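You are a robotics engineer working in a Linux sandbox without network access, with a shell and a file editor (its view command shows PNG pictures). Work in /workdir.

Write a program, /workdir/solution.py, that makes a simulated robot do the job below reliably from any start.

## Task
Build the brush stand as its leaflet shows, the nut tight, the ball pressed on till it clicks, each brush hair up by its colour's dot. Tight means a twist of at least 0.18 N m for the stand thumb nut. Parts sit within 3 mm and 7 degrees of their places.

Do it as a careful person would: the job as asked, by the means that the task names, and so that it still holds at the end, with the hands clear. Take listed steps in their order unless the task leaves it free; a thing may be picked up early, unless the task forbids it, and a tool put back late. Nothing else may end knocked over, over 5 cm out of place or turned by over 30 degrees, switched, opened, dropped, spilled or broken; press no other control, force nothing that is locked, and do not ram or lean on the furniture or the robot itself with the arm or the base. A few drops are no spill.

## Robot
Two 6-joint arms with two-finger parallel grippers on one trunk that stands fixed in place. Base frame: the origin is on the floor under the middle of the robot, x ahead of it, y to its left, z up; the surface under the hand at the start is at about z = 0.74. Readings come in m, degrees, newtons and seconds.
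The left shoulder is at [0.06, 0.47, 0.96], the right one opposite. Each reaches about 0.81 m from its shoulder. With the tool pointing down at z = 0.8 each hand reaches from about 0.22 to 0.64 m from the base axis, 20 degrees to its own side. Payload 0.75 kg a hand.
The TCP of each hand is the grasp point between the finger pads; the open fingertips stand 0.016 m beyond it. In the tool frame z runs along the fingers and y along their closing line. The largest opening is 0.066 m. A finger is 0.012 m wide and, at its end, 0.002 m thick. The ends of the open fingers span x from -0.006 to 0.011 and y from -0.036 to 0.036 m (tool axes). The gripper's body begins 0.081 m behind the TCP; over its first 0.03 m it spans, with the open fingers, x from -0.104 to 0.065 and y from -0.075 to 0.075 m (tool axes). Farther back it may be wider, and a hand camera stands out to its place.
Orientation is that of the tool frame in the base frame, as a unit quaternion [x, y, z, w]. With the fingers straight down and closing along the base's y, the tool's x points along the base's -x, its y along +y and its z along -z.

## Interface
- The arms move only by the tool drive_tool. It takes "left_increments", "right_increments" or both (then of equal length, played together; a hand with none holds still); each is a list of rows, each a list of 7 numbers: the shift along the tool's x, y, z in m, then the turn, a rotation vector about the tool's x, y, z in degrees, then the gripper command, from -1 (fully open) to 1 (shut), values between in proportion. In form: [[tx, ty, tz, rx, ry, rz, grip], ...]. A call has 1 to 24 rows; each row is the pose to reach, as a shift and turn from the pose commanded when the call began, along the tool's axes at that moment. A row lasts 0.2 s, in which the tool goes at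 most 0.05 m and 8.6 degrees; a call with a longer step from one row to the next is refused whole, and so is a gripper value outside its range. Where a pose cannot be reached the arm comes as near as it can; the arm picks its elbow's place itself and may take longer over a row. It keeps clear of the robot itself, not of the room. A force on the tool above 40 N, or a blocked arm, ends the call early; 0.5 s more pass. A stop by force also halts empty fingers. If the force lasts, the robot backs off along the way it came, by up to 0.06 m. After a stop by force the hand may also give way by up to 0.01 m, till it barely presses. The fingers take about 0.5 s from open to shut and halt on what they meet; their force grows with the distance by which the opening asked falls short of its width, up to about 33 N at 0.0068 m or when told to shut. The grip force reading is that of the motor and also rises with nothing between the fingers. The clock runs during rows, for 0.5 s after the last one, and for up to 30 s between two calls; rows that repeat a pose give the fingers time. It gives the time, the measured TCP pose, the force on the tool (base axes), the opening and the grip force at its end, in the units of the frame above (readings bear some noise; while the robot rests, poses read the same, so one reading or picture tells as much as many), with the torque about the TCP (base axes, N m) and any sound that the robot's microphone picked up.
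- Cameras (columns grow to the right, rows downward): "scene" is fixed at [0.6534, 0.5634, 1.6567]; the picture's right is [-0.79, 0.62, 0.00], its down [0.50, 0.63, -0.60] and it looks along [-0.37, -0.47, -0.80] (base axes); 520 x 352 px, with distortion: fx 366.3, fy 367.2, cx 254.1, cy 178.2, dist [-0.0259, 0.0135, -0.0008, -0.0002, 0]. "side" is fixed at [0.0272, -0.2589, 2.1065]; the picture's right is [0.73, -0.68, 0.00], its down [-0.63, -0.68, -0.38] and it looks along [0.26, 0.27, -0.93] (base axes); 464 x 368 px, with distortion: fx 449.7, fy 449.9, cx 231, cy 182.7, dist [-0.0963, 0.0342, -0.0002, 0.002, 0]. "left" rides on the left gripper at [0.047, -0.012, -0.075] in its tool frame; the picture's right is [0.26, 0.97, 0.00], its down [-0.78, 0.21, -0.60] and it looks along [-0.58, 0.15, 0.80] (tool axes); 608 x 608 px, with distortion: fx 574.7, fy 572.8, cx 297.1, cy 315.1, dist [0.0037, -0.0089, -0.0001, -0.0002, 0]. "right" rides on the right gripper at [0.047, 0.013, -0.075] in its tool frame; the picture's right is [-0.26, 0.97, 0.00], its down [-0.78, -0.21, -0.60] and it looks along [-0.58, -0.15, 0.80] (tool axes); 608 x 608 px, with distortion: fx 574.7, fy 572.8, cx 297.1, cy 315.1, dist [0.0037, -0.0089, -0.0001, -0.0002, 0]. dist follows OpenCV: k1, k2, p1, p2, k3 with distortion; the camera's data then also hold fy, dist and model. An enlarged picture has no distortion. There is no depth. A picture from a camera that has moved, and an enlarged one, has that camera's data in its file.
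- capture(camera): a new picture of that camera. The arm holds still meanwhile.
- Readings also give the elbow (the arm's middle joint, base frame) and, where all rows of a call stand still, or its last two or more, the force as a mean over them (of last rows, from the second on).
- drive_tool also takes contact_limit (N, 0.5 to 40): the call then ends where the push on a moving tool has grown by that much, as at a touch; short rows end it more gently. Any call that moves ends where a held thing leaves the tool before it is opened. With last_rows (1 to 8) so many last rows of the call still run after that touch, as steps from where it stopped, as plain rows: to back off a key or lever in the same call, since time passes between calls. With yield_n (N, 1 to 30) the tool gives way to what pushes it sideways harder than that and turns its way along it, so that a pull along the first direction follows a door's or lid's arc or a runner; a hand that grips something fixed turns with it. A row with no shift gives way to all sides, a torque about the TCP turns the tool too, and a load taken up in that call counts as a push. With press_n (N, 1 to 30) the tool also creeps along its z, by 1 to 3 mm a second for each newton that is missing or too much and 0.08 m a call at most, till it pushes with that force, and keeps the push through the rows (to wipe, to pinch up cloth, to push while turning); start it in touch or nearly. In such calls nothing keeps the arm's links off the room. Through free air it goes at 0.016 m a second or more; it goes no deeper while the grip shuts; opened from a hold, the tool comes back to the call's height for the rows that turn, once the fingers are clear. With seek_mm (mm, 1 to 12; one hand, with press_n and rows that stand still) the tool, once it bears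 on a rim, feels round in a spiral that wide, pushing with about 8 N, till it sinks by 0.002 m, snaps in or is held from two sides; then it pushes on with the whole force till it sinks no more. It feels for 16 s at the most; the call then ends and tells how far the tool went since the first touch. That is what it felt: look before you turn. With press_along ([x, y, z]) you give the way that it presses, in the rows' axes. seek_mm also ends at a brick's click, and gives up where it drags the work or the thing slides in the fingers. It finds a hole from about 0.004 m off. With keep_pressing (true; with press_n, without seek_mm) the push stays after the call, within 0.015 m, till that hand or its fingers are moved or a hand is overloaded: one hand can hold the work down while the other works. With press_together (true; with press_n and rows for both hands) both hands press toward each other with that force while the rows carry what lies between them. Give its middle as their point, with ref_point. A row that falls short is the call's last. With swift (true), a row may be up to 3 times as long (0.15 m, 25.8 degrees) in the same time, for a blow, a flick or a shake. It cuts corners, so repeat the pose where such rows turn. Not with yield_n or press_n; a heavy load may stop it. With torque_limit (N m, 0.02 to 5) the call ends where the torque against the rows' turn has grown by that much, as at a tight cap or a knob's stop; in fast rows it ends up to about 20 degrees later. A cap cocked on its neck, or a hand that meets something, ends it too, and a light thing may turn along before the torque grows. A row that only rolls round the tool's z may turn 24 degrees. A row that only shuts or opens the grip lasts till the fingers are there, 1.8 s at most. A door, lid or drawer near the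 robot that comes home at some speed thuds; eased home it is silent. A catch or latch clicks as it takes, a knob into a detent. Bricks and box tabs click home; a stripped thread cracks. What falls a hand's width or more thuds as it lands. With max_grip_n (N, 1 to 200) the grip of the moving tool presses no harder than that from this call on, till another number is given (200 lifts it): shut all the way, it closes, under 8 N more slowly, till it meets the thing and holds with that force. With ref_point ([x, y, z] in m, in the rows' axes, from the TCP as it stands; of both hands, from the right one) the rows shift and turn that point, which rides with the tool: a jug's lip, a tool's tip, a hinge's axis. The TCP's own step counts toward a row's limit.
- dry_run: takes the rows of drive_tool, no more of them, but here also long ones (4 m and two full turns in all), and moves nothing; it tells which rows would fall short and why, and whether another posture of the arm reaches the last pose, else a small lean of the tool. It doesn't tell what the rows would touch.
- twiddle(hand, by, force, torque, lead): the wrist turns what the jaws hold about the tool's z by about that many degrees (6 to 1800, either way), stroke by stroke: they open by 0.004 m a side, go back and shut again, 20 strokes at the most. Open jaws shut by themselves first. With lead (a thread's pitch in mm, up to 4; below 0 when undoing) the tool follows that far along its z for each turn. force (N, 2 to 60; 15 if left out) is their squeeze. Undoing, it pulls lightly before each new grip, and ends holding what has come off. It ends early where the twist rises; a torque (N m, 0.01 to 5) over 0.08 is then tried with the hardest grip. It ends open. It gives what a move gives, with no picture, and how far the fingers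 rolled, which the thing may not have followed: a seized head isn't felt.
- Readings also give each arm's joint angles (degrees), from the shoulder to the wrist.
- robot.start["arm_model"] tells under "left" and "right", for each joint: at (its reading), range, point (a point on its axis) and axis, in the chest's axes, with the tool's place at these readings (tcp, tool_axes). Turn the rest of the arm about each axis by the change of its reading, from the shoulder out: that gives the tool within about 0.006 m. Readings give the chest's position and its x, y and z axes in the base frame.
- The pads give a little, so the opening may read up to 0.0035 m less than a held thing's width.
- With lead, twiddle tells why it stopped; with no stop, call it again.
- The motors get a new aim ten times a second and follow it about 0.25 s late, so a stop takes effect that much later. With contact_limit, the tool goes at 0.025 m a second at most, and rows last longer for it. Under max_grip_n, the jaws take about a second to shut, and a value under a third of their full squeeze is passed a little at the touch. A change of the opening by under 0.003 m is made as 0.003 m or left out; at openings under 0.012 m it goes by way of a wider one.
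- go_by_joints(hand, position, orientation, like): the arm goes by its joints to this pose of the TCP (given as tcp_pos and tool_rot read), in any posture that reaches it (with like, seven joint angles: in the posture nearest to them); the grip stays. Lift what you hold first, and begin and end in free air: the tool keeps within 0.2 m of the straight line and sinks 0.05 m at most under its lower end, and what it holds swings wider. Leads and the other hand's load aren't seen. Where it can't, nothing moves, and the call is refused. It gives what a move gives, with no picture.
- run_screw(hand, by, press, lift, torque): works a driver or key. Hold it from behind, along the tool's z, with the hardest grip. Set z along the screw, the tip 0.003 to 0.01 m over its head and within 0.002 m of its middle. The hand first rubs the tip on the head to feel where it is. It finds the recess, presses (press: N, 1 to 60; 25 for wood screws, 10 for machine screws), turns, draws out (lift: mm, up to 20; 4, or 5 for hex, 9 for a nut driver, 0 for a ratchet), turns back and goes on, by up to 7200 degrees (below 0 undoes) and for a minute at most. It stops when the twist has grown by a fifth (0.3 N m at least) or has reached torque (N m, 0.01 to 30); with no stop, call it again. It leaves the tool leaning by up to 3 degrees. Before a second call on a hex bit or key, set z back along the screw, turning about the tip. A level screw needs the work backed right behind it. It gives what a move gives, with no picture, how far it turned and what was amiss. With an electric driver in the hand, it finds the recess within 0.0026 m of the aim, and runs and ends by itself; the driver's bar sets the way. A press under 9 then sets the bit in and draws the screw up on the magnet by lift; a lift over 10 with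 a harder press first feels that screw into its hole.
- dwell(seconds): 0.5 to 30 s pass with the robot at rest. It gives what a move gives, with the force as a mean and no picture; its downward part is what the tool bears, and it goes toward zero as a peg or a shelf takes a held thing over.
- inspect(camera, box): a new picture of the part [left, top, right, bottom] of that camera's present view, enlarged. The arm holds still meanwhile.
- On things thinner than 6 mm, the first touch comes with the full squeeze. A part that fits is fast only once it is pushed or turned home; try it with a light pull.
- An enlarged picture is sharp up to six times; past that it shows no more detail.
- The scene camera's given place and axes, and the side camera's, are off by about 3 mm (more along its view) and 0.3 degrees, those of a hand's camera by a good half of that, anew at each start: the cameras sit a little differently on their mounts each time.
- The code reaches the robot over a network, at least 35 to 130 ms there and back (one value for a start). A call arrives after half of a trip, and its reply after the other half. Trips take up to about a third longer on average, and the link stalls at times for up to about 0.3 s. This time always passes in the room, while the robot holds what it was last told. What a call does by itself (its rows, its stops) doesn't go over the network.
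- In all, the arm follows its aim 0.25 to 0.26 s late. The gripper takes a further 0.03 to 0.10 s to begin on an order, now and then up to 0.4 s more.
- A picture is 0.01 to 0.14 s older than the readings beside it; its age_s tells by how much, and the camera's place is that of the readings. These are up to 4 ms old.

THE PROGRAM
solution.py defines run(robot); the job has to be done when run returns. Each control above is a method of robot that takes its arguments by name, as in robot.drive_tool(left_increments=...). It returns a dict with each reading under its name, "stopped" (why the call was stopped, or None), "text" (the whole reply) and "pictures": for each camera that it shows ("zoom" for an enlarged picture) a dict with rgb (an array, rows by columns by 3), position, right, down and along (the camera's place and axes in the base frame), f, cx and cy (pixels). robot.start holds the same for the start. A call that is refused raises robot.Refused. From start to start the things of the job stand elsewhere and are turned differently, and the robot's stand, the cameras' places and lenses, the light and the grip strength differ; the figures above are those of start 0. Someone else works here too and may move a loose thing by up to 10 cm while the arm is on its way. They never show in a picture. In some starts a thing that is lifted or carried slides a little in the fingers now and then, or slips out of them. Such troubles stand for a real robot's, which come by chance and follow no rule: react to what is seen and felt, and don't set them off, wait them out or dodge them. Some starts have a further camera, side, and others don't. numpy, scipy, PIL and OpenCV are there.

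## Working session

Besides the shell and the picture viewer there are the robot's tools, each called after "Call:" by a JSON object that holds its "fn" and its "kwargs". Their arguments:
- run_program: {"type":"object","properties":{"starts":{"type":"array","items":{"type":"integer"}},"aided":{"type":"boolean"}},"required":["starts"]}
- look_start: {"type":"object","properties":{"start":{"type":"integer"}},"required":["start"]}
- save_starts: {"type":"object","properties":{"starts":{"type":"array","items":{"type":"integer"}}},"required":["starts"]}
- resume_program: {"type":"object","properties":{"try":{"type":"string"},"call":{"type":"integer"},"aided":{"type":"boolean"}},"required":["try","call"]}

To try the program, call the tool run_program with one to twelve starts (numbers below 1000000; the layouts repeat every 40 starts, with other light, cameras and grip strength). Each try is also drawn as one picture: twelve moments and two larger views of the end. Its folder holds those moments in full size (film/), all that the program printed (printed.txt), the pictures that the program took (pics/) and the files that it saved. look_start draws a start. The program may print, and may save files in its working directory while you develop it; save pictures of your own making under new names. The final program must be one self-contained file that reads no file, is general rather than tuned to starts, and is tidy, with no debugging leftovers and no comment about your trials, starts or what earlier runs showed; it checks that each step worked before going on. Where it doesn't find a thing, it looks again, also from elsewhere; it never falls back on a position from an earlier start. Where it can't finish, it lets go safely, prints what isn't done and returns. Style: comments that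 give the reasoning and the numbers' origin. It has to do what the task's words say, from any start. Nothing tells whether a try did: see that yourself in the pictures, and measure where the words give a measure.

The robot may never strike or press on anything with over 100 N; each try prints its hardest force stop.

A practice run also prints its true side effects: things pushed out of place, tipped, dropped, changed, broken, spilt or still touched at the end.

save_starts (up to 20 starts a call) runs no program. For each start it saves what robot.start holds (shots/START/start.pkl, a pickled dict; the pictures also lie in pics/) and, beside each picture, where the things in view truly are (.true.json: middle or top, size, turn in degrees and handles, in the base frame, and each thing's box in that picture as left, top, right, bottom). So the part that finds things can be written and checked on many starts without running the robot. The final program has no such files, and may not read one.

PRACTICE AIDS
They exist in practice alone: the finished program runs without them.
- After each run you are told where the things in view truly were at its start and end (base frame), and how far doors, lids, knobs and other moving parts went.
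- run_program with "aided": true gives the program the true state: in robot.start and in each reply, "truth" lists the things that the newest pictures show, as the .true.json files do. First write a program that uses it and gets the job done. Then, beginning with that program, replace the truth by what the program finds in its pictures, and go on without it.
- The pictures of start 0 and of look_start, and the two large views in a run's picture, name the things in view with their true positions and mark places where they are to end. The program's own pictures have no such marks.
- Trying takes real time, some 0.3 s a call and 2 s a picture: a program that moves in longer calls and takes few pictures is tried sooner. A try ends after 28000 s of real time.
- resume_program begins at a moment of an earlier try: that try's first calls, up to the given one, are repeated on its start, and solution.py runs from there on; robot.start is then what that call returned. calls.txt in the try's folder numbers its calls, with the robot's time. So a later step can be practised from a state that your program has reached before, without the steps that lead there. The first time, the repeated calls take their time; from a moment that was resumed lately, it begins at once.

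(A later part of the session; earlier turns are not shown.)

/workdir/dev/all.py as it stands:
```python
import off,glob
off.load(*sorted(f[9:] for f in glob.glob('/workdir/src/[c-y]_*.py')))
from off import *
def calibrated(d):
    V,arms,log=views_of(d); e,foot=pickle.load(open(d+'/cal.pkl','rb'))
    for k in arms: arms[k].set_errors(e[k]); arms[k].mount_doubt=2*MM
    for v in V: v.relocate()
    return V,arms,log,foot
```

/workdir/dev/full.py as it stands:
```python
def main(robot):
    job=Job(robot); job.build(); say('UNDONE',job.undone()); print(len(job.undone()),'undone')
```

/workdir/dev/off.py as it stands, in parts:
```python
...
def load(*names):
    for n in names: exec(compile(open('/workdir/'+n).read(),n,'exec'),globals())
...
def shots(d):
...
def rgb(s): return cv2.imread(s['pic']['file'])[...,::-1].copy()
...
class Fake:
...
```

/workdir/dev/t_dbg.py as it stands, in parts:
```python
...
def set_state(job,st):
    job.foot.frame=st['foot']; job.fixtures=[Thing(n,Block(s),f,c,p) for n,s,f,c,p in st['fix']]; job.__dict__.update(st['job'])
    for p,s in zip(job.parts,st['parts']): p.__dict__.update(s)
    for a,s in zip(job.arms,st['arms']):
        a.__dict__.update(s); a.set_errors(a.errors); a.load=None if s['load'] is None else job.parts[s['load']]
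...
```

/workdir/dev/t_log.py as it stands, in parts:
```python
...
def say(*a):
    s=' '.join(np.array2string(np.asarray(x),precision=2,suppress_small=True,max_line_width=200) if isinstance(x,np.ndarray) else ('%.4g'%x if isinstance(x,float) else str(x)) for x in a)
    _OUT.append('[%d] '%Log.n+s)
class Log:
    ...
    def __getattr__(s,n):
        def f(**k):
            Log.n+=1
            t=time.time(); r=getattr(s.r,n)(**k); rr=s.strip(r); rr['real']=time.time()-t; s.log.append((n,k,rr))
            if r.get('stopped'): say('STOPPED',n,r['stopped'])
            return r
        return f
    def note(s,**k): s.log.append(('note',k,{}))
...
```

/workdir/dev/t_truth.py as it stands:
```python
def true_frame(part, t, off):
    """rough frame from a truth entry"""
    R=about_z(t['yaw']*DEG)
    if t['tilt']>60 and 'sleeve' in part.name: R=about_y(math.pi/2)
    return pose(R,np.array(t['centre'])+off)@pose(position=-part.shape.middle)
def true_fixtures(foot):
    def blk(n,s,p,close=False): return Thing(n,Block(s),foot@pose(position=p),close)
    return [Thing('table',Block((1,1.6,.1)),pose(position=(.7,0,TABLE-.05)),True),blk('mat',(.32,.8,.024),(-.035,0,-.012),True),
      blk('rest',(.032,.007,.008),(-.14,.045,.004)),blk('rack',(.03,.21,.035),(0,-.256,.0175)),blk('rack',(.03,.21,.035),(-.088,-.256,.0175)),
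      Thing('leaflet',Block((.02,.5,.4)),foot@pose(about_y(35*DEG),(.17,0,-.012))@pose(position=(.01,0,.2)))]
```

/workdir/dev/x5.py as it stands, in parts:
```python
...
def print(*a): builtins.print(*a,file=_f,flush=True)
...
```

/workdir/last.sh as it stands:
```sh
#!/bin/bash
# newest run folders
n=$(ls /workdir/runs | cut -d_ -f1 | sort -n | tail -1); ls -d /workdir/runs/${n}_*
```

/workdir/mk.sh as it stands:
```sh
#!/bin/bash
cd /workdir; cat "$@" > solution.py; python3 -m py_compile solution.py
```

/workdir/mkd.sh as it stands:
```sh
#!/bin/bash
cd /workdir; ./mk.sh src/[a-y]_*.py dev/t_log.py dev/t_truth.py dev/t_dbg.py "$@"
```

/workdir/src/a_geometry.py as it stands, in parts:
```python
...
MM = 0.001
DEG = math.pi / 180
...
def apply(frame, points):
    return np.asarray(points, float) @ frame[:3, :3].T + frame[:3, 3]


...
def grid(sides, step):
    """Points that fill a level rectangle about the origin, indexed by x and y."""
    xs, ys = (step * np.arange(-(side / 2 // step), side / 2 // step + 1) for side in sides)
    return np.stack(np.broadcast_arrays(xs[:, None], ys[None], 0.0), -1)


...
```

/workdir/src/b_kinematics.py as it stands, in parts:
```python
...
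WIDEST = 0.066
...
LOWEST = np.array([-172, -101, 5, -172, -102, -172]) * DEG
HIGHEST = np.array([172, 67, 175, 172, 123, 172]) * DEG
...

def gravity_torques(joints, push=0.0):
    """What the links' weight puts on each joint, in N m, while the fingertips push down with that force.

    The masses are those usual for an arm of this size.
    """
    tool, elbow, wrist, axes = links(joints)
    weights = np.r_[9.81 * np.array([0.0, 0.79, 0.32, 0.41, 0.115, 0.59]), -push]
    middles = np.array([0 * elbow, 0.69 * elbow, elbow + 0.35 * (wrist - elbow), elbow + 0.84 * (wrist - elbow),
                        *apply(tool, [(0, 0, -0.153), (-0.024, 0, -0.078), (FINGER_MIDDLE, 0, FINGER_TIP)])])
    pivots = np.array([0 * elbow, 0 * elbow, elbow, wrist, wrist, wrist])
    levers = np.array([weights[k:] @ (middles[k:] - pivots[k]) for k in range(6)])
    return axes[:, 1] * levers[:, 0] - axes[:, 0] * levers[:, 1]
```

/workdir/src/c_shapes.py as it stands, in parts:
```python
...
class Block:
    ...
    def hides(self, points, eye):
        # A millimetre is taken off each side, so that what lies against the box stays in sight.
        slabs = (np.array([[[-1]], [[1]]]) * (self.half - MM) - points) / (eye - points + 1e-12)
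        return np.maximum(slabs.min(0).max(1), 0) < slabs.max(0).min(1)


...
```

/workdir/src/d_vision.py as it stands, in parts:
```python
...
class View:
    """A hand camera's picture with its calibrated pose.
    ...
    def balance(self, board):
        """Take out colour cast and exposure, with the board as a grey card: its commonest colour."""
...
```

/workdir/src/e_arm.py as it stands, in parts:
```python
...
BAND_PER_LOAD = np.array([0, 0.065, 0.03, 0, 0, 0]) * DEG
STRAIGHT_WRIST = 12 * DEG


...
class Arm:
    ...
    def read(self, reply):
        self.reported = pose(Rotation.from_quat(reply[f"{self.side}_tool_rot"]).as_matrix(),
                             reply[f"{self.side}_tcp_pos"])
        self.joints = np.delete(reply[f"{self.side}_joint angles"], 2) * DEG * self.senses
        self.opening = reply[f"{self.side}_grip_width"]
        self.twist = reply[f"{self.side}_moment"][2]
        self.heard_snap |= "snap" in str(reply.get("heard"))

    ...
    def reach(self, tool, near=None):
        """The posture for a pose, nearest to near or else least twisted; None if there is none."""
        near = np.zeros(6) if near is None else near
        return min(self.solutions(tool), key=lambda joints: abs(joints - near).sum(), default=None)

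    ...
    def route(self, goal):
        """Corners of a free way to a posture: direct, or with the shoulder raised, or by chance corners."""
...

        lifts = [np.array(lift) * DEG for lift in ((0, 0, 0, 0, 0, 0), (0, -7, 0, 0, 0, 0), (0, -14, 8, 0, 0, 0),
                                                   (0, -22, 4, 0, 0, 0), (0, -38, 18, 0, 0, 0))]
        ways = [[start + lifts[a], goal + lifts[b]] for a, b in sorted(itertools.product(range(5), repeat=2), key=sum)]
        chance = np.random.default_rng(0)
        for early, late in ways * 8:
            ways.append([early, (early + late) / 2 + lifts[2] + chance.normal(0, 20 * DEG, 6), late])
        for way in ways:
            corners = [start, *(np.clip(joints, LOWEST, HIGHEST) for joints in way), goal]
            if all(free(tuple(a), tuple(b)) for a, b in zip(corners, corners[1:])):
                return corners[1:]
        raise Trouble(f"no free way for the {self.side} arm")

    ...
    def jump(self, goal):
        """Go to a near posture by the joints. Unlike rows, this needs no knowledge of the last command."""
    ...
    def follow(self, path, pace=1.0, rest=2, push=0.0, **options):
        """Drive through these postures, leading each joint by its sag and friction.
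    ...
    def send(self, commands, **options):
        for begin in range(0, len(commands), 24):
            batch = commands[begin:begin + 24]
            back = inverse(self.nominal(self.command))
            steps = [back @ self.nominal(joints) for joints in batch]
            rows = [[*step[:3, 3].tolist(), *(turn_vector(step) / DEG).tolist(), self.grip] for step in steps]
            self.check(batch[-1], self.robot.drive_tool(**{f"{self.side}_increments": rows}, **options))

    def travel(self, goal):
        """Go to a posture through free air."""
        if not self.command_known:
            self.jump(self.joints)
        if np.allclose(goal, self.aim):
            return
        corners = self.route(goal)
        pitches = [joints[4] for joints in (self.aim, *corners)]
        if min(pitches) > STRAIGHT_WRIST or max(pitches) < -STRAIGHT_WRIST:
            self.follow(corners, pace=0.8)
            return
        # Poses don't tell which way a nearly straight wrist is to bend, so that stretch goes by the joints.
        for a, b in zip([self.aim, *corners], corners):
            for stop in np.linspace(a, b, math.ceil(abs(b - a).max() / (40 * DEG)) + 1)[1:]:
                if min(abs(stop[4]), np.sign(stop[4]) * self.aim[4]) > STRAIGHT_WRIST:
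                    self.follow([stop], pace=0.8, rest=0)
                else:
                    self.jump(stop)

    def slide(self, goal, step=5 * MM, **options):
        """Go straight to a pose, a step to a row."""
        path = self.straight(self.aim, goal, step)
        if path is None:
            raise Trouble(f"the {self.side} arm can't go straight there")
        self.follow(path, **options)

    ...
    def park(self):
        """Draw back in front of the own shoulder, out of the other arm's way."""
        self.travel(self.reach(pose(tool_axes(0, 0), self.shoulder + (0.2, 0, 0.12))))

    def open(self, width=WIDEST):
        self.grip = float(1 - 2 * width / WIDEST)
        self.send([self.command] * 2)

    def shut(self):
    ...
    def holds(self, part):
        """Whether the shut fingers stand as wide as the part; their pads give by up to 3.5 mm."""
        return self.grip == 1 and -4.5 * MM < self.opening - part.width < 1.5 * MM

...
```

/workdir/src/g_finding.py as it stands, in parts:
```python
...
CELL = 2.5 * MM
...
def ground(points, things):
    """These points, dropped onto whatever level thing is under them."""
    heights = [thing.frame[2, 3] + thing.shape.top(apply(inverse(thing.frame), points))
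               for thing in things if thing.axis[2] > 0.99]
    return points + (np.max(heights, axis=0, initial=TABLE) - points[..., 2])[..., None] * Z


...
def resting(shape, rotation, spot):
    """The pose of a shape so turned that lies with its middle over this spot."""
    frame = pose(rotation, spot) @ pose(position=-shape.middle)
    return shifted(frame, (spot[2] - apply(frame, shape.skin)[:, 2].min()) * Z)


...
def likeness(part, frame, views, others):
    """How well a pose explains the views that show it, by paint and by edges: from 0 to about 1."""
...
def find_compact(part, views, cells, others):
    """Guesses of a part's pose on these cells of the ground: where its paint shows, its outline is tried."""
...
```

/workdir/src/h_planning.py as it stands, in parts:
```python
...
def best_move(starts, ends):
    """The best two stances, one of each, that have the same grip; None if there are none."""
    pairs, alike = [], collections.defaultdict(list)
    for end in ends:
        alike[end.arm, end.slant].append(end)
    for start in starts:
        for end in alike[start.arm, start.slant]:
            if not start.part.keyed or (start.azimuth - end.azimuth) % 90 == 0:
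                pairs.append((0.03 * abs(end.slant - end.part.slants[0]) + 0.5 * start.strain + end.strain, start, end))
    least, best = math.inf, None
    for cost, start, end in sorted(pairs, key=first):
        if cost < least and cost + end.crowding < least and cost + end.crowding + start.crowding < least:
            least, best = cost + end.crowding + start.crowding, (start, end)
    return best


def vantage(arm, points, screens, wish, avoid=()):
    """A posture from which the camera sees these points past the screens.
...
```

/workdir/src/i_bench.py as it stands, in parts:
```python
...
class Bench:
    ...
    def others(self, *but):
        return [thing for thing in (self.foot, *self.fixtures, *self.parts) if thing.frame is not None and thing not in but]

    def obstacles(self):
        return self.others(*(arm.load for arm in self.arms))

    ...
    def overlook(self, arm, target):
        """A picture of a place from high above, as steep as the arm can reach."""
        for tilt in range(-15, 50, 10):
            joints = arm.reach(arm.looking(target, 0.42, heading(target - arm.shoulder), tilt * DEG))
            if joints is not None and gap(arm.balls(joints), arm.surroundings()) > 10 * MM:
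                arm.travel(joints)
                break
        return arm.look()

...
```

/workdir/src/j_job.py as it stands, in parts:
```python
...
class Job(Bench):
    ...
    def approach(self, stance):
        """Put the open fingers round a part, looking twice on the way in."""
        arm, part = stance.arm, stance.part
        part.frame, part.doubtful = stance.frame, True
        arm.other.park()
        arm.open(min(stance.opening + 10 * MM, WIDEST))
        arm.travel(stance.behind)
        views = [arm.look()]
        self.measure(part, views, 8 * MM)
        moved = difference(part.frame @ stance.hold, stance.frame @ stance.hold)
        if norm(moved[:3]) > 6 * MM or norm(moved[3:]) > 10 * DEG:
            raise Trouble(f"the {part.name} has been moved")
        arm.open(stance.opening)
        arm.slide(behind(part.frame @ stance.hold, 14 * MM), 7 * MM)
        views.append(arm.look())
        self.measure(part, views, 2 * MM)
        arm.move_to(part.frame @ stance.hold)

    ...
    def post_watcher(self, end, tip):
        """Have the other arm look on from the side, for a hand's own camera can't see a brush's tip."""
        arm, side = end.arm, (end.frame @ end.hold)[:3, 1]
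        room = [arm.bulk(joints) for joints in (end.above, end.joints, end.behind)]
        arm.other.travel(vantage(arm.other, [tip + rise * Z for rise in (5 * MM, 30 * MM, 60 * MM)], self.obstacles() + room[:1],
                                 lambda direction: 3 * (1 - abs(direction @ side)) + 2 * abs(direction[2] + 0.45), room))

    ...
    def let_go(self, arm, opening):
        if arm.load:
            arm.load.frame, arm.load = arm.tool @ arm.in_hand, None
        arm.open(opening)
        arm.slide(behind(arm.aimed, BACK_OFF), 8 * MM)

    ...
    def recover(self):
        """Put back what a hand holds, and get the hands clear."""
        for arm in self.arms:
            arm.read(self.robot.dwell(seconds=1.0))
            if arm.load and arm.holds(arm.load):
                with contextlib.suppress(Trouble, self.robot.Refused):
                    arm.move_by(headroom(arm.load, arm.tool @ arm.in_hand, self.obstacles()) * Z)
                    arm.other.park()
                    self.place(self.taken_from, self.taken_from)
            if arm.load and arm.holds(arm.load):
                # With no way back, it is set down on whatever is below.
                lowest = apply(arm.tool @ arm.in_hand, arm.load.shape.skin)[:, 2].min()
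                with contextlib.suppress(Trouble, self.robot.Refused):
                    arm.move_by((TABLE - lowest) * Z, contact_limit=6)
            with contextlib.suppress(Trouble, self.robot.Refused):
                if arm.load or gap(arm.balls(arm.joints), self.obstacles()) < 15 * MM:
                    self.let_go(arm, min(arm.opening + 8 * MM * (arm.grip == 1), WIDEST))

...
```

View /tmp/m1.png

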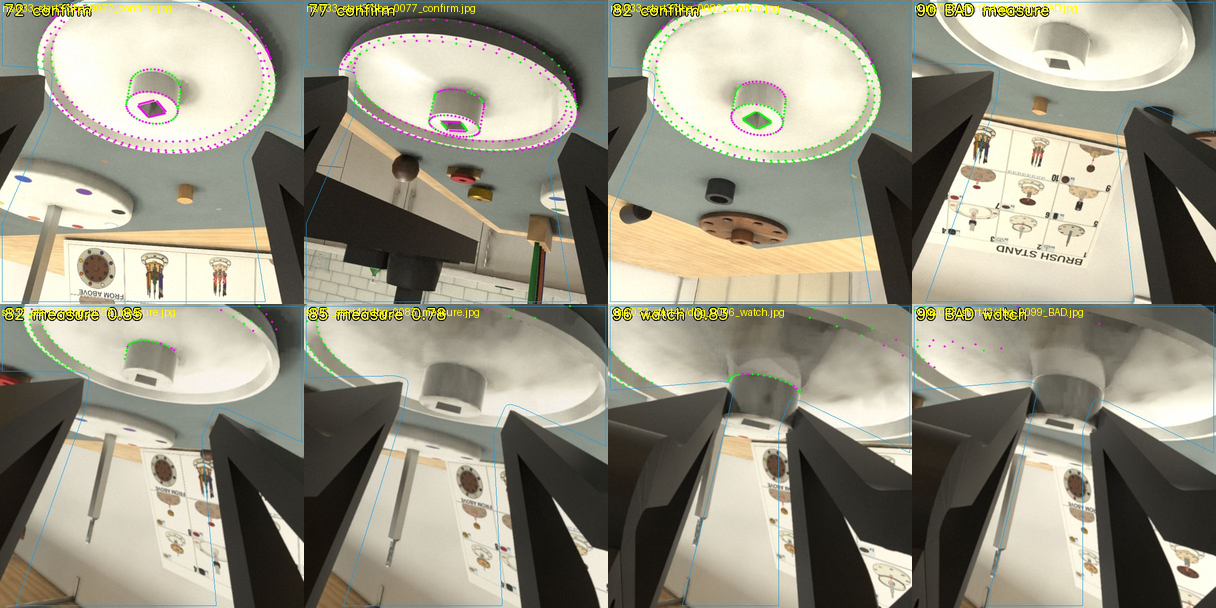

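```bash
cd /workdir && cat > dev/ed.py <<'E'
def sub(f,a,b,n=1):
    f=P(f); s=open(f).read(); assert s.count(a)>=1,(f,a); open(f,'w').write(s.replace(a,b) if n==0 else s.replace(a,b,n))
def cut(f,a,b,new):
    f=P(f); s=open(f).read(); i=s.index(a); j=s.index(b,i+1) if b else len(s); open(f,'w').write(s[:i]+new+s[j:])
def P(f):
    import glob
    return glob.glob('/workdir/src/%s_*.py'%f)[0] if len(f)==1 else '/workdir/'+f
E
PYTHONPATH=dev python - <<'E'
from ed import *
sub('c','< slabs.max(0).min(1)','< np.minimum(slabs.max(0).min(1), 1)')
sub('dev/t_log.py',"t=time.time(); r=getattr(s.r,n)(**k); rr","""t=time.time()
            try: r=getattr(s.r,n)(**k)
            except s.Refused as e: Log.n-=1; say('REFUSED',n,e,np.array(k.get('like',0)).round()); raise
            rr""")
E
grep -n -i -B1 "refus\|no way" runs/033_start54/calls.txt | cut -c1-330 | head -8; sed -n 95,101p runs/033_start54/calls.txt | cut -c1-200; cut -c1-150 runs/033_start54/out.txt | sed -n 23,34p; python - <<'E'
import pickle
for s in (54,42):
  L=[l for l in pickle.load(open('/workdir/runs/033_start%d/log.pkl'%s,'rb')) if l[0]!='note']
  for a,b in zip(L,L[1:]):
    if b[2]['call']-a[2]['call']>1: print(s,a[2]['call'],a[0],a[2].get('left_joint angles'),a[2].get('left_tcp_pos'),a[2].get('left_grip_width'))
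    if s==54 and 132<a[2]['call']<137: print(a[2]['call'],a[0],a[2].get('left_grip_width'),a[2].get('left_tcp_pos'),a[2].get('heard'))
E
```

```text
95 180.8 s drive_tool
96 182.0 s drive_tool
97 183.8 s dwell
98 185.0 s drive_tool
99 186.6 s drive_tool
100 186.8 s capture
101 188.3 s drive_tool
[178]  confirm drip dish False 0.08 err [-6.9, -17.1, 30.2] lean 0 yaw 4.9/T0,0 cpu 2
[189] FIND cpu 1 missing [] [('drip dish', 'err [0.1, -0.5, -0.0] lean 1 yaw -0.9/T0,0')]
[205]  confirm drip dish True 0.61 err [-0.2, -0.8, -0.3] lean 0 yaw 1.3/T0,0 cpu 2
[205] PLAN drip dish left slant 50  strain 0.2 0.3 crowd 0.0 0.0  cpu 0
[213]   measure 0.71/280 err [-0.4, -1.4, -0.8] lean 0 yaw 1.0/T0,0 h -14.8
[216]   measure 0.63/336 err [-0.0, -1.4, -0.9] lean 0 yaw 1.1/T0,0 h -14.9
[219]   picked 23.7 [33.1]
[225]   watch 0.64/52  [-0.6 -0.2  0.5] [ 0.  -0.5 -0.1] err [1.0, -1.4, -0.3] lean 1 yaw 1.4/T0,0
[227]   home_in 1 [-0.3 -1.3  0.7]
[228]   watch 0.77/16  [-0.4 -0.  -0.5] [ 0.  -0.3 -0.1] err [1.0, -1.5, -0.1] lean 0 yaw 1.4/T0,0
[229]   lower True 1 calls 0.0 [-110.3  173.1]
[232]   measure 0.76/257 err [-0.4, -1.1, -0.6] lean 0 yaw 0.5/T0,0 h -14.6
54 96 drive_tool [41.3, 27.7, 0.0, 124.9, 58.6, -28.2, -32.4] [0.4548, 0.2301, 0.798] 0.0237
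133 drive_tool 0.0385 [0.454, 0.2314, 0.7675] None
134 drive_tool 0.0237 [0.4546, 0.2308, 0.7674] None
135 drive_tool 0.0 [0.4539, 0.2297, 0.799] None
136 dwell 0.0 [0.4539, 0.2297, 0.799] None
54 220 drive_tool [41.0, 27.9, 0.0, 125.1, 58.0, -27.6, -32.9] [0.4539, 0.2318, 0.7949] 0.0237
54 259 drive_tool [41.0, 27.9, 0.0, 125.4, 56.9, -27.9, -31.3] [0.4536, 0.2321, 0.795] 0.0237
54 297 drive_tool [41.0, 27.2, 0.0, 126.6, 54.9, -27.4, -30.7] [0.4479, 0.2327, 0.7953] 0.0237
54 336 drive_tool [40.6, 27.0, 0.0, 126.7, 52.6, -27.5, -28.9] [0.45, 0.2328, 0.7973] 0.0237
42 90 go_by_joints [18.3, 13.9, 0.0, 133.7, -6.8, -11.9, -25.0] [0.4663, 0.3305, 0.8402] 0.0238
42 127 go_by_joints [18.1, 13.9, 0.0, 133.5, -6.7, -12.0, -24.6] [0.469, 0.3312, 0.8419] 0.0238
42 195 go_by_joints [18.9, 13.6, 0.0, 134.1, -3.3, -11.8, -26.8] [0.4637, 0.3291, 0.8402] 0.0238
42 232 go_by_joints [19.2, 13.3, 0.0, 134.2, -3.4, -11.3, -26.0] [0.462, 0.3278, 0.8409] 0.0238
42 269 go_by_joints [19.8, 13.5, 0.0, 134.4, -2.7, -11.9, -25.3] [0.4599, 0.3236, 0.8394] 0.0238
42 306 go_by_joints [19.7, 13.6, 0.0, 134.1, -2.1, -11.6, -26.9] [0.4615, 0.3248, 0.8397] 0.0238
```

```bash
cd /workdir && cat > dev/rp.py <<'E'
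"""offline replay: R=Replay('033_start54'); job,args=R.at('find',170); R.view(call)"""
from all import *
import off
exec('def state'+open('/workdir/dev/t_dbg.py').read().split('def state')[1].split('def restore')[0],off.__dict__); set_state=off.set_state
class Replay:
    def __init__(s,run):
        S,s.log=shots('/workdir/runs/'+run); s.S={x['call']:x for x in S}; s.job=Job(Fake(s.log))
        s.notes=[l[1] for l in s.log if l[0]=='note' and 'state' in l[1]]
    def view(s,c):
        x=s.S[c]; A=s.job.arms[x['cam']=='right']; keep=dict(A.__dict__); A.read(x['read']); v=View(dict(x['pic'],rgb=rgb(x)),A); A.__dict__.update(keep); v.call=c; v.truth=x['truth']; return v
    def load(s,k):
        set_state(s.job,k['state']); N={p.name:p for p in s.job.parts}; N.update({a.side:a for a in s.job.arms})
        return s.job,[[s.view(c) for c in a] if isinstance(a,list) else N.get(a) for a in k['args']]
    def at(s,name,n): return s.load([k for k in s.notes if k['name']==name and k['state']['n']<=n][-1])
    def views(s,a,b): return [s.view(c) for c in s.S if a<=c<=b]
E
cd dev; cat > /tmp/a.py <<'E'
from rp import *
R=Replay('033_start54'); job,(_,V,_)=R.at('find',170)
for v in V: v.balance(job.board)
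cells=ground(apply(job.board,.04*X)+grid((.56,1.4),CELL),job.others())
for p in (job.stack[0],job.stack[2]):
    for f in find_compact(p,V,cells,job.others()): print(p.name,f[:3,3],likeness(p,f,V,job.others()))
E
PYTHONPATH=. python /tmp/a.py; cd ..; cat > dev/t11.py <<'E'
def main(robot):
    job=Job(robot); rng=np.random.default_rng(1)
    for a in job.arms: a.park()
    for k in range(24):
        a=job.arms[k%2]; q=np.array([0,-10,85,0,0,0])*DEG+rng.uniform(-1,1,6)*[15,10,12,100,0,100]*DEG; s=np.sign(a.aim[4]); e=np.eye(6)[4]*DEG
        try:
            a.follow([q+s*14*e],pace=.8,rest=0)
            if k<12: a.follow([q-s*14*e],pace=.8,rest=0)
            else: a.send([q+s*p*e for p in (6,-2,-10,-14)]); a.aim=q-s*14*e
            say(k,(q/DEG).round(),((a.joints-a.aim)/DEG).round(),robot.log[-1][2]['time_s']-robot.log[-2][2]['time_s'])
        except Trouble as t: say(k,t,(q/DEG).round(),(a.joints/DEG).round()); a.jump(a.joints)
E
./mkd.sh dev/t11.py
```

```text
Traceback (most recent call last):
  File "/tmp/a.py", line 1, in <module>
    from rp import *
  File "/workdir/dev/rp.py", line 2, in <module>
    from all import *
  File "/workdir/dev/all.py", line 1, in <module>
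    import off,glob
  File "/workdir/dev/off.py", line 5, in <module>
    load('src/a_geometry.py','src/b_kinematics.py')
    ~~~~^^^^^^^^^^^^^^^^^^^^^^^^^^^^^^^^^^^^^^^^^^^
  File "/workdir/dev/off.py", line 4, in load
    for n in names: exec(compile(open('/workdir/'+n).read(),n,'exec'),globals())
                    ~~~~^^^^^^^^^^^^^^^^^^^^^^^^^^^^^^^^^^^^^^^^^^^^^^^^^^^^^^^^
  File "src/a_geometry.py", line 7, in <module>
    def shots(d):
    ^^^^^^^^^^
ModuleNotFoundError: No module named 'cv2'
```

Call:
{"fn": "run_program", "kwargs": {"starts": [3], "aided": true}}

```text
start 3: the program crashed; ended at 115 s after 45 calls; force stops 0; side effects: none; picture: runs/034_start3/film.png
truly, at the start (base frame, m): brush stand foot middle [0.465, 0.01, 0.825], turned -90.0 degrees; drip dish middle [0.36, 0.185, 0.76], turned -90.0 degrees; short sleeve middle [0.466, 0.244, 0.759], turned -91.0 degrees; socket disc middle [0.317, 0.39, 0.763], turned 142.0 degrees; long sleeve middle [0.621, 0.242, 0.751], turned 89.0 degrees; guide disc middle [0.537, 0.332, 0.761], turned -93.0 degrees; fibre washer middle [0.325, 0.055, 0.761], turned -90.0 degrees; red-handled brush middle [0.467, -0.219, 0.847], turned -90.0 degrees; orange-handled brush middle [0.377, -0.275, 0.847], turned -90.0 degrees; yellow-handled brush middle [0.465, -0.329, 0.847], turned -90.0 degrees; green-handled brush middle [0.377, -0.163, 0.847], turned -90.0 degrees; blue-handled brush middle [0.377, -0.327, 0.847], turned -90.0 degrees; purple-handled brush middle [0.467, -0.163, 0.847], turned -90.0 degrees; black-handled brush middle [0.377, -0.219, 0.847], turned -90.0 degrees; white-handled brush middle [0.465, -0.273, 0.847], turned -90.0 degrees; stand thumb nut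 middle [0.325, -0.01, 0.759], turned -90.0 degrees
truly, at the end (base frame, m): brush stand foot middle [0.465, 0.01, 0.825], turned -90.0 degrees; drip dish middle [0.36, 0.185, 0.76], turned -90.0 degrees; short sleeve middle [0.466, 0.244, 0.759], turned -91.0 degrees; socket disc middle [0.317, 0.39, 0.763], turned 142.0 degrees; long sleeve middle [0.621, 0.242, 0.751], turned 89.0 degrees; guide disc middle [0.537, 0.332, 0.761], turned -93.0 degrees; fibre washer middle [0.325, 0.055, 0.761], turned -90.0 degrees; red-handled brush middle [0.467, -0.219, 0.847], turned -90.0 degrees; orange-handled brush middle [0.377, -0.275, 0.847], turned -90.0 degrees; yellow-handled brush middle [0.465, -0.329, 0.847], turned -90.0 degrees; green-handled brush middle [0.377, -0.163, 0.847], turned -90.0 degrees; blue-handled brush middle [0.377, -0.327, 0.847], turned -90.0 degrees; purple-handled brush middle [0.467, -0.163, 0.847], turned -90.0 degrees; black-handled brush middle [0.377, -0.219, 0.847], turned -90.0 degrees; white-handled brush middle [0.465, -0.273, 0.847], turned -90.0 degrees; stand thumb nut middle [0.325, -0.01, 0.759], turned -90.0 degrees
Traceback (most recent call last):
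  File "solution.py", line 2154, in run
    try: main(robot)
         ~~~~^^^^^^^
  File "solution.py", line 2257, in main
    else: a.send([q+s*p*e for p in (6,-2,-10,-14)]); a.aim=q-s*14*e
          ~~~~~~^^^^^^^^^^^^^^^^^^^^^^^^^^^^^^^^^^^
  File "solution.py", line 843, in send
    self.check(batch[-1], self.robot.drive_tool(**{f"{self.side}_increments": rows}, **options))
                          ~~~~~~~~~~~~~~~~~~~~~^^^^^^^^^^^^^^^^^^^^^^^^^^^^^^^^^^^^^^^^^^^^^^^^
  File "solution.py", line 2141, in f
    try: r=getattr(s.r,n)(**k)
           ~~~~~~~~~~~~~~^^^^^
Refused: row 1 steps farther than a row can; nothing moved
```

```bash
cd /workdir && cut -c1-130 $(./last.sh)/out.txt | tr -s ' '
```

```text
[6] 0 [ 0. -1. 76. 90. 0. -15.] [ 0. 0. -0. 2. 1. -1.] 1.6
[8] 1 [ 10. -12. 86. -94. 0. 8.] [ 0. 0. -0. 0. 0. -0.] 1.7
[10] 2 [ -5. -4. 80. -9. 0. -19.] [ 0. -0. 1. -1. -0. 1.] 1.8
[12] 3 [ -9. -15. 91. -44. 0. 96.] [-0. 0. 0. -1. -1. 1.] 1.7
[14] 4 [ 14. -6. 86. -45. 0. 94.] [ 0. -0. 1. -1. 0. 1.] 1.8
[16] 5 [ 0. -18. 88. 55. 0. 83.] [ 0. -0. 0. -0. 0. 0.] 1.6
[18] 6 [-14. -9. 84. -88. 0. 71.] [-0. -0. 0. -2. -0. 1.] 1.6
[20] 7 [ 3. -15. 93. 2. 0. 51.] [-0. 0. 1. 1. -0. -2.] 1.6
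[22] 8 [-11. -4. 89. 57. 0. 60.] [-0. 0. 0. -0. 0. 0.] 1.6
[24] 9 [ -9. -18. 94. 72. 0. -6.] [-0. -0. 1. -0. 0. -0.] 1.7
[26] 10 [ -7. -20. 88. 44. 0. -44.] [-0. 0. -0. -0. 0. -0.] 1.6
[28] 11 [-9. -7. 92. 93. 0. -4.] [0. 0. 0. 0. 0. 0.] 1.6
[30] 12 [ 12. -12. 87. -95. 0. 84.] [-0. 0. 0. -0. 0. -0.] 1.4
[33] 13 [ 10. -2. 89. -51. 0. -58.] [-0. 0. 1. 0. 0. -0.] 1.5
[35] 14 [ 10. -19. 93. -67. 0. -37.] [-0. 0. 0. 1. -1. -1.] 1.4
[37] 15 [ 6. -16. 83. -99. 0. -16.] [ 0. 0. 0. 1. -0. -1.] 1.5
[39] 16 [-12. -7. 82. 45. 0. -14.] [-0. 0. 0. -0. 1. 1.] 1.4
[41] 17 [ 11. -7. 92. -32. 0. -61.] [ 0. 0. 1. 0. 1. -1.] 1.4
[43] 18 [ 15. -15. 79. -85. 0. 53.] [-0. 0. 0. 2. -0. -2.] 1.4
[44] REFUSED drive_tool row 1 steps farther than a row can; nothing moved 0
```

```bash
cd /workdir && cat > py <<'E'
#!/bin/bash
PYTHONPATH=$PYTHONPATH:/workdir/dev exec python "$@"
E
chmod +x py; ./py - <<'E'
from ed import *
cut('e','        if np.allclose(goal, self.aim):','    def slide','''        if not np.allclose(goal, self.aim):
            self.follow(self.route(goal), pace=0.8)

''')
sub('e','''            corners = [start, *(np.clip(joints, LOWEST, HIGHEST) for joints in way), goal]
''','''            corners = sparing_wrist([start, *(np.clip(joints, LOWEST, HIGHEST) for joints in way), goal])
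''')
sub('e','STRAIGHT_WRIST = 12 * DEG\n','')
sub('b','def gravity_torques','''def sparing_wrist(corners):
    """A way through these postures on which only the wrist's pitch moves while that is under 10 degrees.

    The robot is given poses, and near a straight wrist these don't tell how the forearm is to roll.
    """
    def bent(joints, like):
        sense = math.copysign(1, like[4])
        return np.r_[joints[:4], sense * max(sense * joints[4], 10 * DEG), joints[5]]

    way = [corners[0]]
    for a, b in zip(corners, corners[1:]):
        crossing = [bent(a + (b - a) * a[4] / (a[4] - b[4]), end) for end in (a, b)] if a[4] * b[4] < 0 else []
        for joints in (bent(a, a), *crossing, bent(b, b), b):
            if not np.array_equal(joints, way[-1]):
                way.append(joints)
    return way


def gravity_torques''')
sub('h','''                pairs.append((0.03 * abs(end.slant - end.part.slants[0]) + 0.5 * start.strain + end.strain, start, end))''',
'''                effort = 0.5 * start.strain + end.strain + 0.1 * abs(start.joints - end.joints).sum()
                pairs.append((effort + 0.03 * abs(end.slant - end.part.slants[0]), start, end))''')
E
./py /tmp/a.py
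```

```text
drip dish [0.4592 0.2289 0.7529] 0.0
drip dish [0.4592 0.2289 0.753 ] 0.0
drip dish [0.8753 0.1705 0.74  ] 0.0
drip dish [0.8753 0.1705 0.74  ] 0.0
drip dish [0.8536 0.0818 0.7355] 0.0
drip dish [0.8536 0.0818 0.7355] 0.0
drip dish [0.8722 0.1668 0.7436] 0.0
drip dish [0.8722 0.1668 0.7436] 0.0
socket disc [0.6709 0.1864 0.7356] 0.0
socket disc [0.6706 0.1857 0.736 ] 0.0
socket disc [ 0.3412 -0.0432  0.7404] 0.24652255884111088
socket disc [ 0.3414 -0.0456  0.7434] 0.22586146525229092
socket disc [ 0.342  -0.0456  0.7408] 0.22158763705639303
socket disc [ 0.3445 -0.0408  0.7322] 0.0
socket disc [0.2914 0.0245 0.7371] 0.04630686804031685
socket disc [0.2919 0.0234 0.737 ] 0.05002083464249319
```

```bash
cd /workdir && ./py - <<'E'
from ed import *
sub('e','''        self.grip = float(1 - 2 * width / WIDEST)
        self.send([self.command] * 2)
''','''        grip = float(max(1 - 2 * width / WIDEST, -1))
        if grip != self.grip:
            self.grip = grip
            self.send([self.command] * 2)
''')
sub('i','''as steep as the arm can reach."""
''','''as steep as the arm can reach."""
        arm.open()
''')
sub('j','arm.open(min(stance.opening + 10 * MM, WIDEST))','arm.open(stance.opening + 10 * MM)')
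sub('j','self.let_go(arm, min(arm.opening + 8 * MM * (arm.grip == 1), WIDEST))','self.let_go(arm, arm.load.width + 8 * MM if arm.load else arm.opening + 8 * MM * (arm.grip == 1))')
sub('j','''        if arm.load:
            arm.load.frame, arm.load = arm.tool @ arm.in_hand, None
''','''        if part := arm.load:
            part.frame = arm.tool @ arm.in_hand
            if not arm.holds(part):
                part.frame = resting(part.shape, part.frame[:3, :3], ground(part.middle, self.obstacles()))
        arm.load = None
''')
sub('j','''        arm.other.travel(vantage(''','''        arm.other.open()
        arm.other.travel(vantage(''')
E
./mkd.sh dev/full.py
```

```text
(no output)
```

Call:
{"fn": "run_program", "kwargs": {"starts": [3,42,54], "aided": true}}

```text
start 3: the program ran to its end; ended at 2120 s after 1166 calls; force stops 0; side effects: none; picture: runs/035_start3/film.png
truly, at the start (base frame, m): brush stand foot middle [0.465, 0.01, 0.825], turned -90.0 degrees; drip dish middle [0.36, 0.185, 0.76], turned -90.0 degrees; short sleeve middle [0.466, 0.244, 0.759], turned -91.0 degrees; socket disc middle [0.317, 0.39, 0.763], turned 142.0 degrees; long sleeve middle [0.621, 0.242, 0.751], turned 89.0 degrees; guide disc middle [0.537, 0.332, 0.761], turned -93.0 degrees; fibre washer middle [0.325, 0.055, 0.761], turned -90.0 degrees; red-handled brush middle [0.467, -0.219, 0.847], turned -90.0 degrees; orange-handled brush middle [0.377, -0.275, 0.847], turned -90.0 degrees; yellow-handled brush middle [0.465, -0.329, 0.847], turned -90.0 degrees; green-handled brush middle [0.377, -0.163, 0.847], turned -90.0 degrees; blue-handled brush middle [0.377, -0.327, 0.847], turned -90.0 degrees; purple-handled brush middle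 [0.467, -0.163, 0.847], turned -90.0 degrees; black-handled brush middle [0.377, -0.219, 0.847], turned -90.0 degrees; white-handled brush middle [0.465, -0.273, 0.847], turned -90.0 degrees; stand thumb nut middle [0.325, -0.01, 0.759], turned -90.0 degrees
truly, at the end (base frame, m): brush stand foot middle [0.464, 0.01, 0.825], turned -90.0 degrees; drip dish middle [0.464, 0.01, 0.774], turned 178.0 degrees; short sleeve middle [0.464, 0.009, 0.789], turned -154.0 degrees; socket disc middle [0.464, 0.01, 0.807], turned -3.0 degrees; long sleeve middle [0.464, 0.011, 0.835], turned -170.0 degrees; guide disc middle [0.464, 0.01, 0.861], turned 176.0 degrees; fibre washer middle [0.465, 0.01, 0.871], turned -145.0 degrees; red-handled brush middle [0.5, -0.008, 0.893], turned 7.0 degrees; orange-handled brush middle [0.475, -0.028, 0.894], turned -30.0 degrees; yellow-handled brush middle [0.446, -0.026, 0.894], turned -59.0 degrees; green-handled brush middle [0.426, -0.003, 0.894], turned -131.0 degrees; blue-handled brush middle [0.428, 0.027, 0.893], turned -130.0 degrees; purple-handled brush middle [0.451, 0.048, 0.893], turned 8.0 degrees; black-handled brush middle [0.482, 0.046, 0.893], turned -15.0 degrees; white-handled brush middle [0.465, -0.273, 0.847], turned -90.0 degrees; stand thumb nut middle [0.464, 0.01, 0.88], turned -175.0 degrees
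Gave up: no grip reaches the guide disc.
Gave up: the white brush has been moved.
1 undone

start 42: the program ran to its end; ended at 1023 s after 534 calls; force stops 0; side effects: none; picture: runs/035_start42/film.png
truly, at the start (base frame, m): brush stand foot middle [0.471, 0.104, 0.825], turned -90.0 degrees; drip dish middle [0.349, 0.284, 0.76], turned 127.0 degrees; short sleeve middle [0.494, 0.26, 0.759], turned 7.0 degrees; socket disc middle [0.431, 0.467, 0.763], turned -73.0 degrees; long sleeve middle [0.246, 0.091, 0.751], turned 88.0 degrees; guide disc middle [0.578, 0.354, 0.761], turned 175.0 degrees; fibre washer middle [0.332, 0.15, 0.761], turned -90.0 degrees; red-handled brush middle [0.472, -0.124, 0.847], turned -90.0 degrees; orange-handled brush middle [0.381, -0.18, 0.847], turned -90.0 degrees; yellow-handled brush middle [0.468, -0.235, 0.847], turned -90.0 degrees; green-handled brush middle [0.382, -0.068, 0.847], turned -90.0 degrees; blue-handled brush middle [0.381, -0.232, 0.847], turned -90.0 degrees; purple-handled brush middle [0.472, -0.069, 0.847], turned -90.0 degrees; black-handled brush middle [0.381, -0.124, 0.847], turned -90.0 degrees; white-handled brush middle [0.469, -0.179, 0.847], turned -90.0 degrees; stand thumb nut middle [0.331, 0.085, 0.759], turned -90.0 degrees
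truly, at the end (base frame, m): brush stand foot middle [0.471, 0.104, 0.825], turned -90.0 degrees; drip dish middle [0.471, 0.104, 0.774], turned 90.0 degrees; short sleeve middle [0.472, 0.103, 0.789], turned -2.0 degrees; socket disc middle [0.471, 0.104, 0.807], turned 179.0 degrees; long sleeve middle [0.471, 0.104, 0.836], turned 52.0 degrees; guide disc middle [0.471, 0.104, 0.862], turned 177.0 degrees; fibre washer middle [0.471, 0.103, 0.872], turned -102.0 degrees; red-handled brush middle [0.472, -0.125, 0.847], turned -90.0 degrees; orange-handled brush middle [0.381, -0.18, 0.847], turned -90.0 degrees; yellow-handled brush middle [0.469, -0.235, 0.847], turned -90.0 degrees; green-handled brush middle [0.382, -0.068, 0.847], turned -90.0 degrees; blue-handled brush middle [0.381, -0.232, 0.847], turned -90.0 degrees; purple-handled brush middle [0.472, -0.069, 0.847], turned -90.0 degrees; black-handled brush middle [0.381, -0.124, 0.847], turned -90.0 degrees; white-handled brush middle [0.469, -0.179, 0.847], turned -90.0 degrees; stand thumb nut middle [0.383, 0.121, 0.759], turned 19.0 degrees
Gave up: no grip reaches the thumb nut.
12 undone

start 54: the program ran to its end; ended at 462 s after 221 calls; force stops 0; side effects: none; picture: runs/035_start54/film.png
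truly, at the start (base frame, m): brush stand foot middle [0.565, 0.054, 0.825], turned -89.0 degrees; drip dish middle [0.457, 0.227, 0.76], turned -89.0 degrees; short sleeve middle [0.531, -0.058, 0.759], turned 27.0 degrees; socket disc middle [0.492, 0.46, 0.762], turned -134.0 degrees; long sleeve middle [0.639, 0.161, 0.769], turned -134.0 degrees; guide disc middle [0.627, 0.305, 0.761], turned 38.0 degrees; fibre washer middle [0.424, 0.097, 0.761], turned -89.0 degrees; red-handled brush middle [0.572, -0.172, 0.847], turned -89.0 degrees; orange-handled brush middle [0.483, -0.232, 0.847], turned -89.0 degrees; yellow-handled brush middle [0.572, -0.284, 0.847], turned -89.0 degrees; green-handled brush middle [0.48, -0.12, 0.847], turned -89.0 degrees; blue-handled brush middle [0.484, -0.284, 0.847], turned -89.0 degrees; purple-handled brush middle [0.57, -0.118, 0.847], turned -89.0 degrees; black-handled brush middle [0.481, -0.176, 0.847], turned -89.0 degrees; white-handled brush middle [0.571, -0.229, 0.847], turned -89.0 degrees; stand thumb nut middle [0.425, 0.032, 0.759], turned -89.0 degrees
truly, at the end (base frame, m): brush stand foot middle [0.565, 0.054, 0.825], turned -89.0 degrees; drip dish middle [0.565, 0.054, 0.774], turned -179.0 degrees; short sleeve middle [0.621, -0.076, 0.759], turned 22.0 degrees; socket disc middle [0.492, 0.46, 0.762], turned -134.0 degrees; long sleeve middle [0.639, 0.161, 0.769], turned -134.0 degrees; guide disc middle [0.627, 0.305, 0.761], turned 38.0 degrees; fibre washer middle [0.424, 0.097, 0.761], turned -89.0 degrees; red-handled brush middle [0.572, -0.172, 0.847], turned -89.0 degrees; orange-handled brush middle [0.483, -0.232, 0.847], turned -89.0 degrees; yellow-handled brush middle [0.572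, -0.285, 0.847], turned -89.0 degrees; green-handled brush middle [0.48, -0.12, 0.847], turned -89.0 degrees; blue-handled brush middle [0.484, -0.284, 0.847], turned -89.0 degrees; purple-handled brush middle [0.57, -0.119, 0.847], turned -89.0 degrees; black-handled brush middle [0.481, -0.176, 0.847], turned -89.0 degrees; white-handled brush middle [0.571, -0.229, 0.847], turned -89.0 degrees; stand thumb nut middle [0.425, 0.032, 0.759], turned -89.0 degrees
Gave up: no grip reaches the short sleeve.
17 undone
```

```bash
cd /workdir; cut -c1-120 runs/035_start3/out.txt | tr -s ' ' | sed -n '/DONE fit washer/,$p' | grep -v "measure 0.[89].*h [0-9]\.[0-9]$" | awk '/stroke/{printf "%s ",$3;next}{print}' | head -90
```

```text
[414] DONE fit washer
[422] confirm thumb nut True 0.19 err [-0.6, -0.6, 3.1] lean 0/T0 cpu 3
[422] PLAN thumb nut left slant 26 strain 0.1 0.0 crowd 0.0 0.0 cpu 0
[428] measure 0.96/140 err [-0.3, -0.5, 0.4] lean 0/T0 h -121.6
[431] measure 0.89/273 err [0.3, -0.8, -0.3] lean 0/T0 h -122.3
[434] picked 24.6 [32.6]
[436] watch 0.94/71 [-1.3 -0.3 -0.5] [-0.2 0.1 0.2] err [-0.9, 0.1, 0.4] lean 1/T0
[436] stand 0.65/231 [-0.4 -0.2 0.4]
[446] home_in 5 [-0.1 -0.2 -1.2]
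[447] watch 0.96/71 [-0. -0.2 0.1] [-0.1 -0.1 0.2] err [-0.3, -0.1, 0.5] lean 0/T0
[447] stand 0.64/233 [-0.3 -0.4 0.3]
[451] lower True 4 calls -0.8 [ 0.3 -0.7]
[454] DONE fit thumb nut
[462] confirm thumb nut True 0.59 err [0.4, -0.7, 0.0] lean 0/T0 cpu 4
0.11 0.12 0.11 0.11 0.14 0.11 0.12 0.09 0.08 0.09 0.11 0.11 0.15 0.13 0.14 0.11 0.12 0.08 0.14 0.11 0.06 0.07 0.08 0.07 0.10 0.08 0.07 0.08 0.05 0.10 0.12 0.13 0.14 0.14 0.16 0.24 0.31 0.25 0.23 [706] DONE tighten
[706] TROUBLE in stance_at : no grip reaches the guide disc []
[708] DONE recover
[716] confirm ball True 0.32 lean 0 at [-183, 67, 7] cpu 7
[716] TROUBLE in plan : no grip reaches the ball []
[718] DONE recover
[726] confirm ball False 0.26 lean 0 at [-193, 58, 7] cpu 7
[737] FIND cpu 1 missing [] [('ball', 'lean 4 at [-185, 64, 7]')]
[744] confirm ball True 0.37 lean 0 at [-185, 66, 9] cpu 7
[744] PLAN ball left slant 26 shallow strain 0.3 0.0 crowd 0.0 0.0 cpu 4
[747] measure 0.89/95 lean 0 at [-186, 66, 12] h -136.4
[750] measure 0.75/191 lean 0 at [-186, 66, 12] h -136.4
[754] picked 22.2 [33.1]
[756] watch 0.82/57 [ 0. -0.3 -0.1] [-0.3 0. 0.9] lean 0 at [-2, 0, 182]
[756] stand 0.65/228 [-1.6 0.7 -0.8]
[764] home_in 4 [-0.2 0.5 -0.3]
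[765] watch 0.86/57 [-0.5 -0.2 0.4] [-0.2 -0.2 1. ] lean 1 at [-1, 0, 159]
[765] stand 0.39/312 [-0.4 -0.5 -1.6]
[767] wiggle
[768] lower True 3 calls 0.6 [-1.1 -0.4]
[771] DONE fit ball
[784] measure 0.85/68 lean 0 at [-1, 0, 148] h -0.5
[784] DONE press_ball
[796] locate_stand 0.62 [463.38 12.64]
[803] holes ['err [0.0, 0.0, 0.5] lean 0 yaw -3.2/T0,-3', 'err [0.0, 0.0, 1.0] lean 0 yaw -3.6/T0,-4'] -3.1
[803] PLAN black brush right slant 45 strain 0.4 0.0 crowd 0.0 0.0 cpu 0
[807] measure 0.88/80 err [-0.5, 1.4, 2.0] lean 1/T179 h -45.0
[810] measure 0.79/170 err [-0.2, 1.3, 1.2] lean 2/T179 h -45.7
[813] picked 8.1 [32.7]
[818] watch 0.84/173 SLID [ 4.9 0.7 -2.9] [-0. 4.2 0.3] err [-0.3, 0.6, -0.6] lean 4/T176
[818] stand 0.54/597 [-0.2 0.5 -1.3]
[824] home_in 3 [ 0.2 0.5 -0.2]
[826] watch 0.72/196 [ 0.6 -0.4 0.8] [ 0. 0. -0.5] err [-0.7, 1.1, -1.0] lean 0/T180
[826] stand 0.53/592 [ 0.2 0.5 -1.4]
[834] lower True 8 calls -2.3 [1.1 0.8]
[838] measure 0.61/194 err [-0.4, 0.4, -1.0] lean 0/T180 h -2.0
[838] DONE fit black brush
[838] PLAN white brush right slant 45 strain 1.0 0.1 crowd 0.7 0.7 cpu 1
[843] measure 0.72/77 err [5.3, -3.1, 2.5] lean 1/T180 h -44.5
[843] TROUBLE in approach : the white brush has been moved [0.72, 0.7]
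[845] DONE recover
[853] confirm white brush True 0.66 err [0.9, 0.8, 0.2] lean 0/T180 cpu 1
[853] PLAN white brush right slant 45 strain 1.0 0.1 crowd 0.5 0.7 cpu 1
[857] measure 0.68/79 err [4.9, -2.8, 2.8] lean 3/T180 h -44.1
[857] TROUBLE in approach : the white brush has been moved [0.68, 0.67]
[859] DONE recover
[888] FIND cpu 4 missing [] []
[888] DONE take_stock
[895] confirm white brush True 0.65 err [1.1, 0.8, -0.0] lean 0/T180 cpu 1
[895] PLAN white brush right slant 45 strain 1.0 0.1 crowd 0.6 0.7 cpu 1
[899] measure 0.79/75 err [5.3, -2.8, 3.2] lean 4/T180 h -43.6
[899] TROUBLE in approach : the white brush has been moved [0.75, 0.79]
[901] DONE recover
[909] confirm white brush False 0.51 err [3.3, -2.1, 1.4] lean 5/T180 cpu 1
[919] FIND cpu 1 missing [] [('white brush', 'err [1.0, 0.2, -0.2] lean 0/T180')]
[926] confirm white brush True 0.63 err [0.9, 0.5, 0.0] lean 0/T180 cpu 1
[926] PLAN white brush right slant 45 strain 1.0 0.1 crowd 0.7 0.7 cpu 1
[930] measure 0.72/78 err [4.9, -2.8, 3.0] lean 3/T180 h -43.9
[930] TROUBLE in approach : the white brush has been moved [0.72, 0.72]
[932] DONE recover
[940] confirm white brush True 0.59 err [0.9, 0.9, 0.9] lean 0/T180 cpu 1
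[940] PLAN white brush right slant 45 strain 1.0 0.1 crowd 0.7 0.7 cpu 1
[944] measure 0.73/79 err [5.1, -2.7, 4.5] lean 0/T180 h -42.5
[944] TROUBLE in approach : the white brush has been moved [0.72, 0.73]
[946] DONE recover
[954] confirm white brush True 0.63 err [0.9, 1.0, 2.6] lean 0/T180 cpu 1
[954] PLAN white brush right slant 45 strain 1.0 0.1 crowd 0.5 0.7 cpu 1
[958] measure 0.73/76 err [5.0, -2.8, 4.8] lean 1/T180 h -42.2
[958] TROUBLE in approach : the white brush has been moved [0.71, 0.73]
[960] DONE recover
[960] PLAN purple brush right slant 45 strain 1.7 0.2 crowd 0.0 0.0 cpu 1
[964] measure 0.89/93 err [0.6, 1.5, 1.0] lean 1/T178 h -45.9
[967] measure 0.75/193 err [0.1, 3.0, 1.0] lean 2/T178 h -46.0
[970] picked 8.8 [33.5]
[975] watch 0.78/170 [ 4.2 1.3 -1.3] [-0.1 3.8 0.5] err [-0.3, 0.6, -0.8] lean 4/T176
[975] stand 0.63/670 [ 0.1 0.2 -1.2]
```

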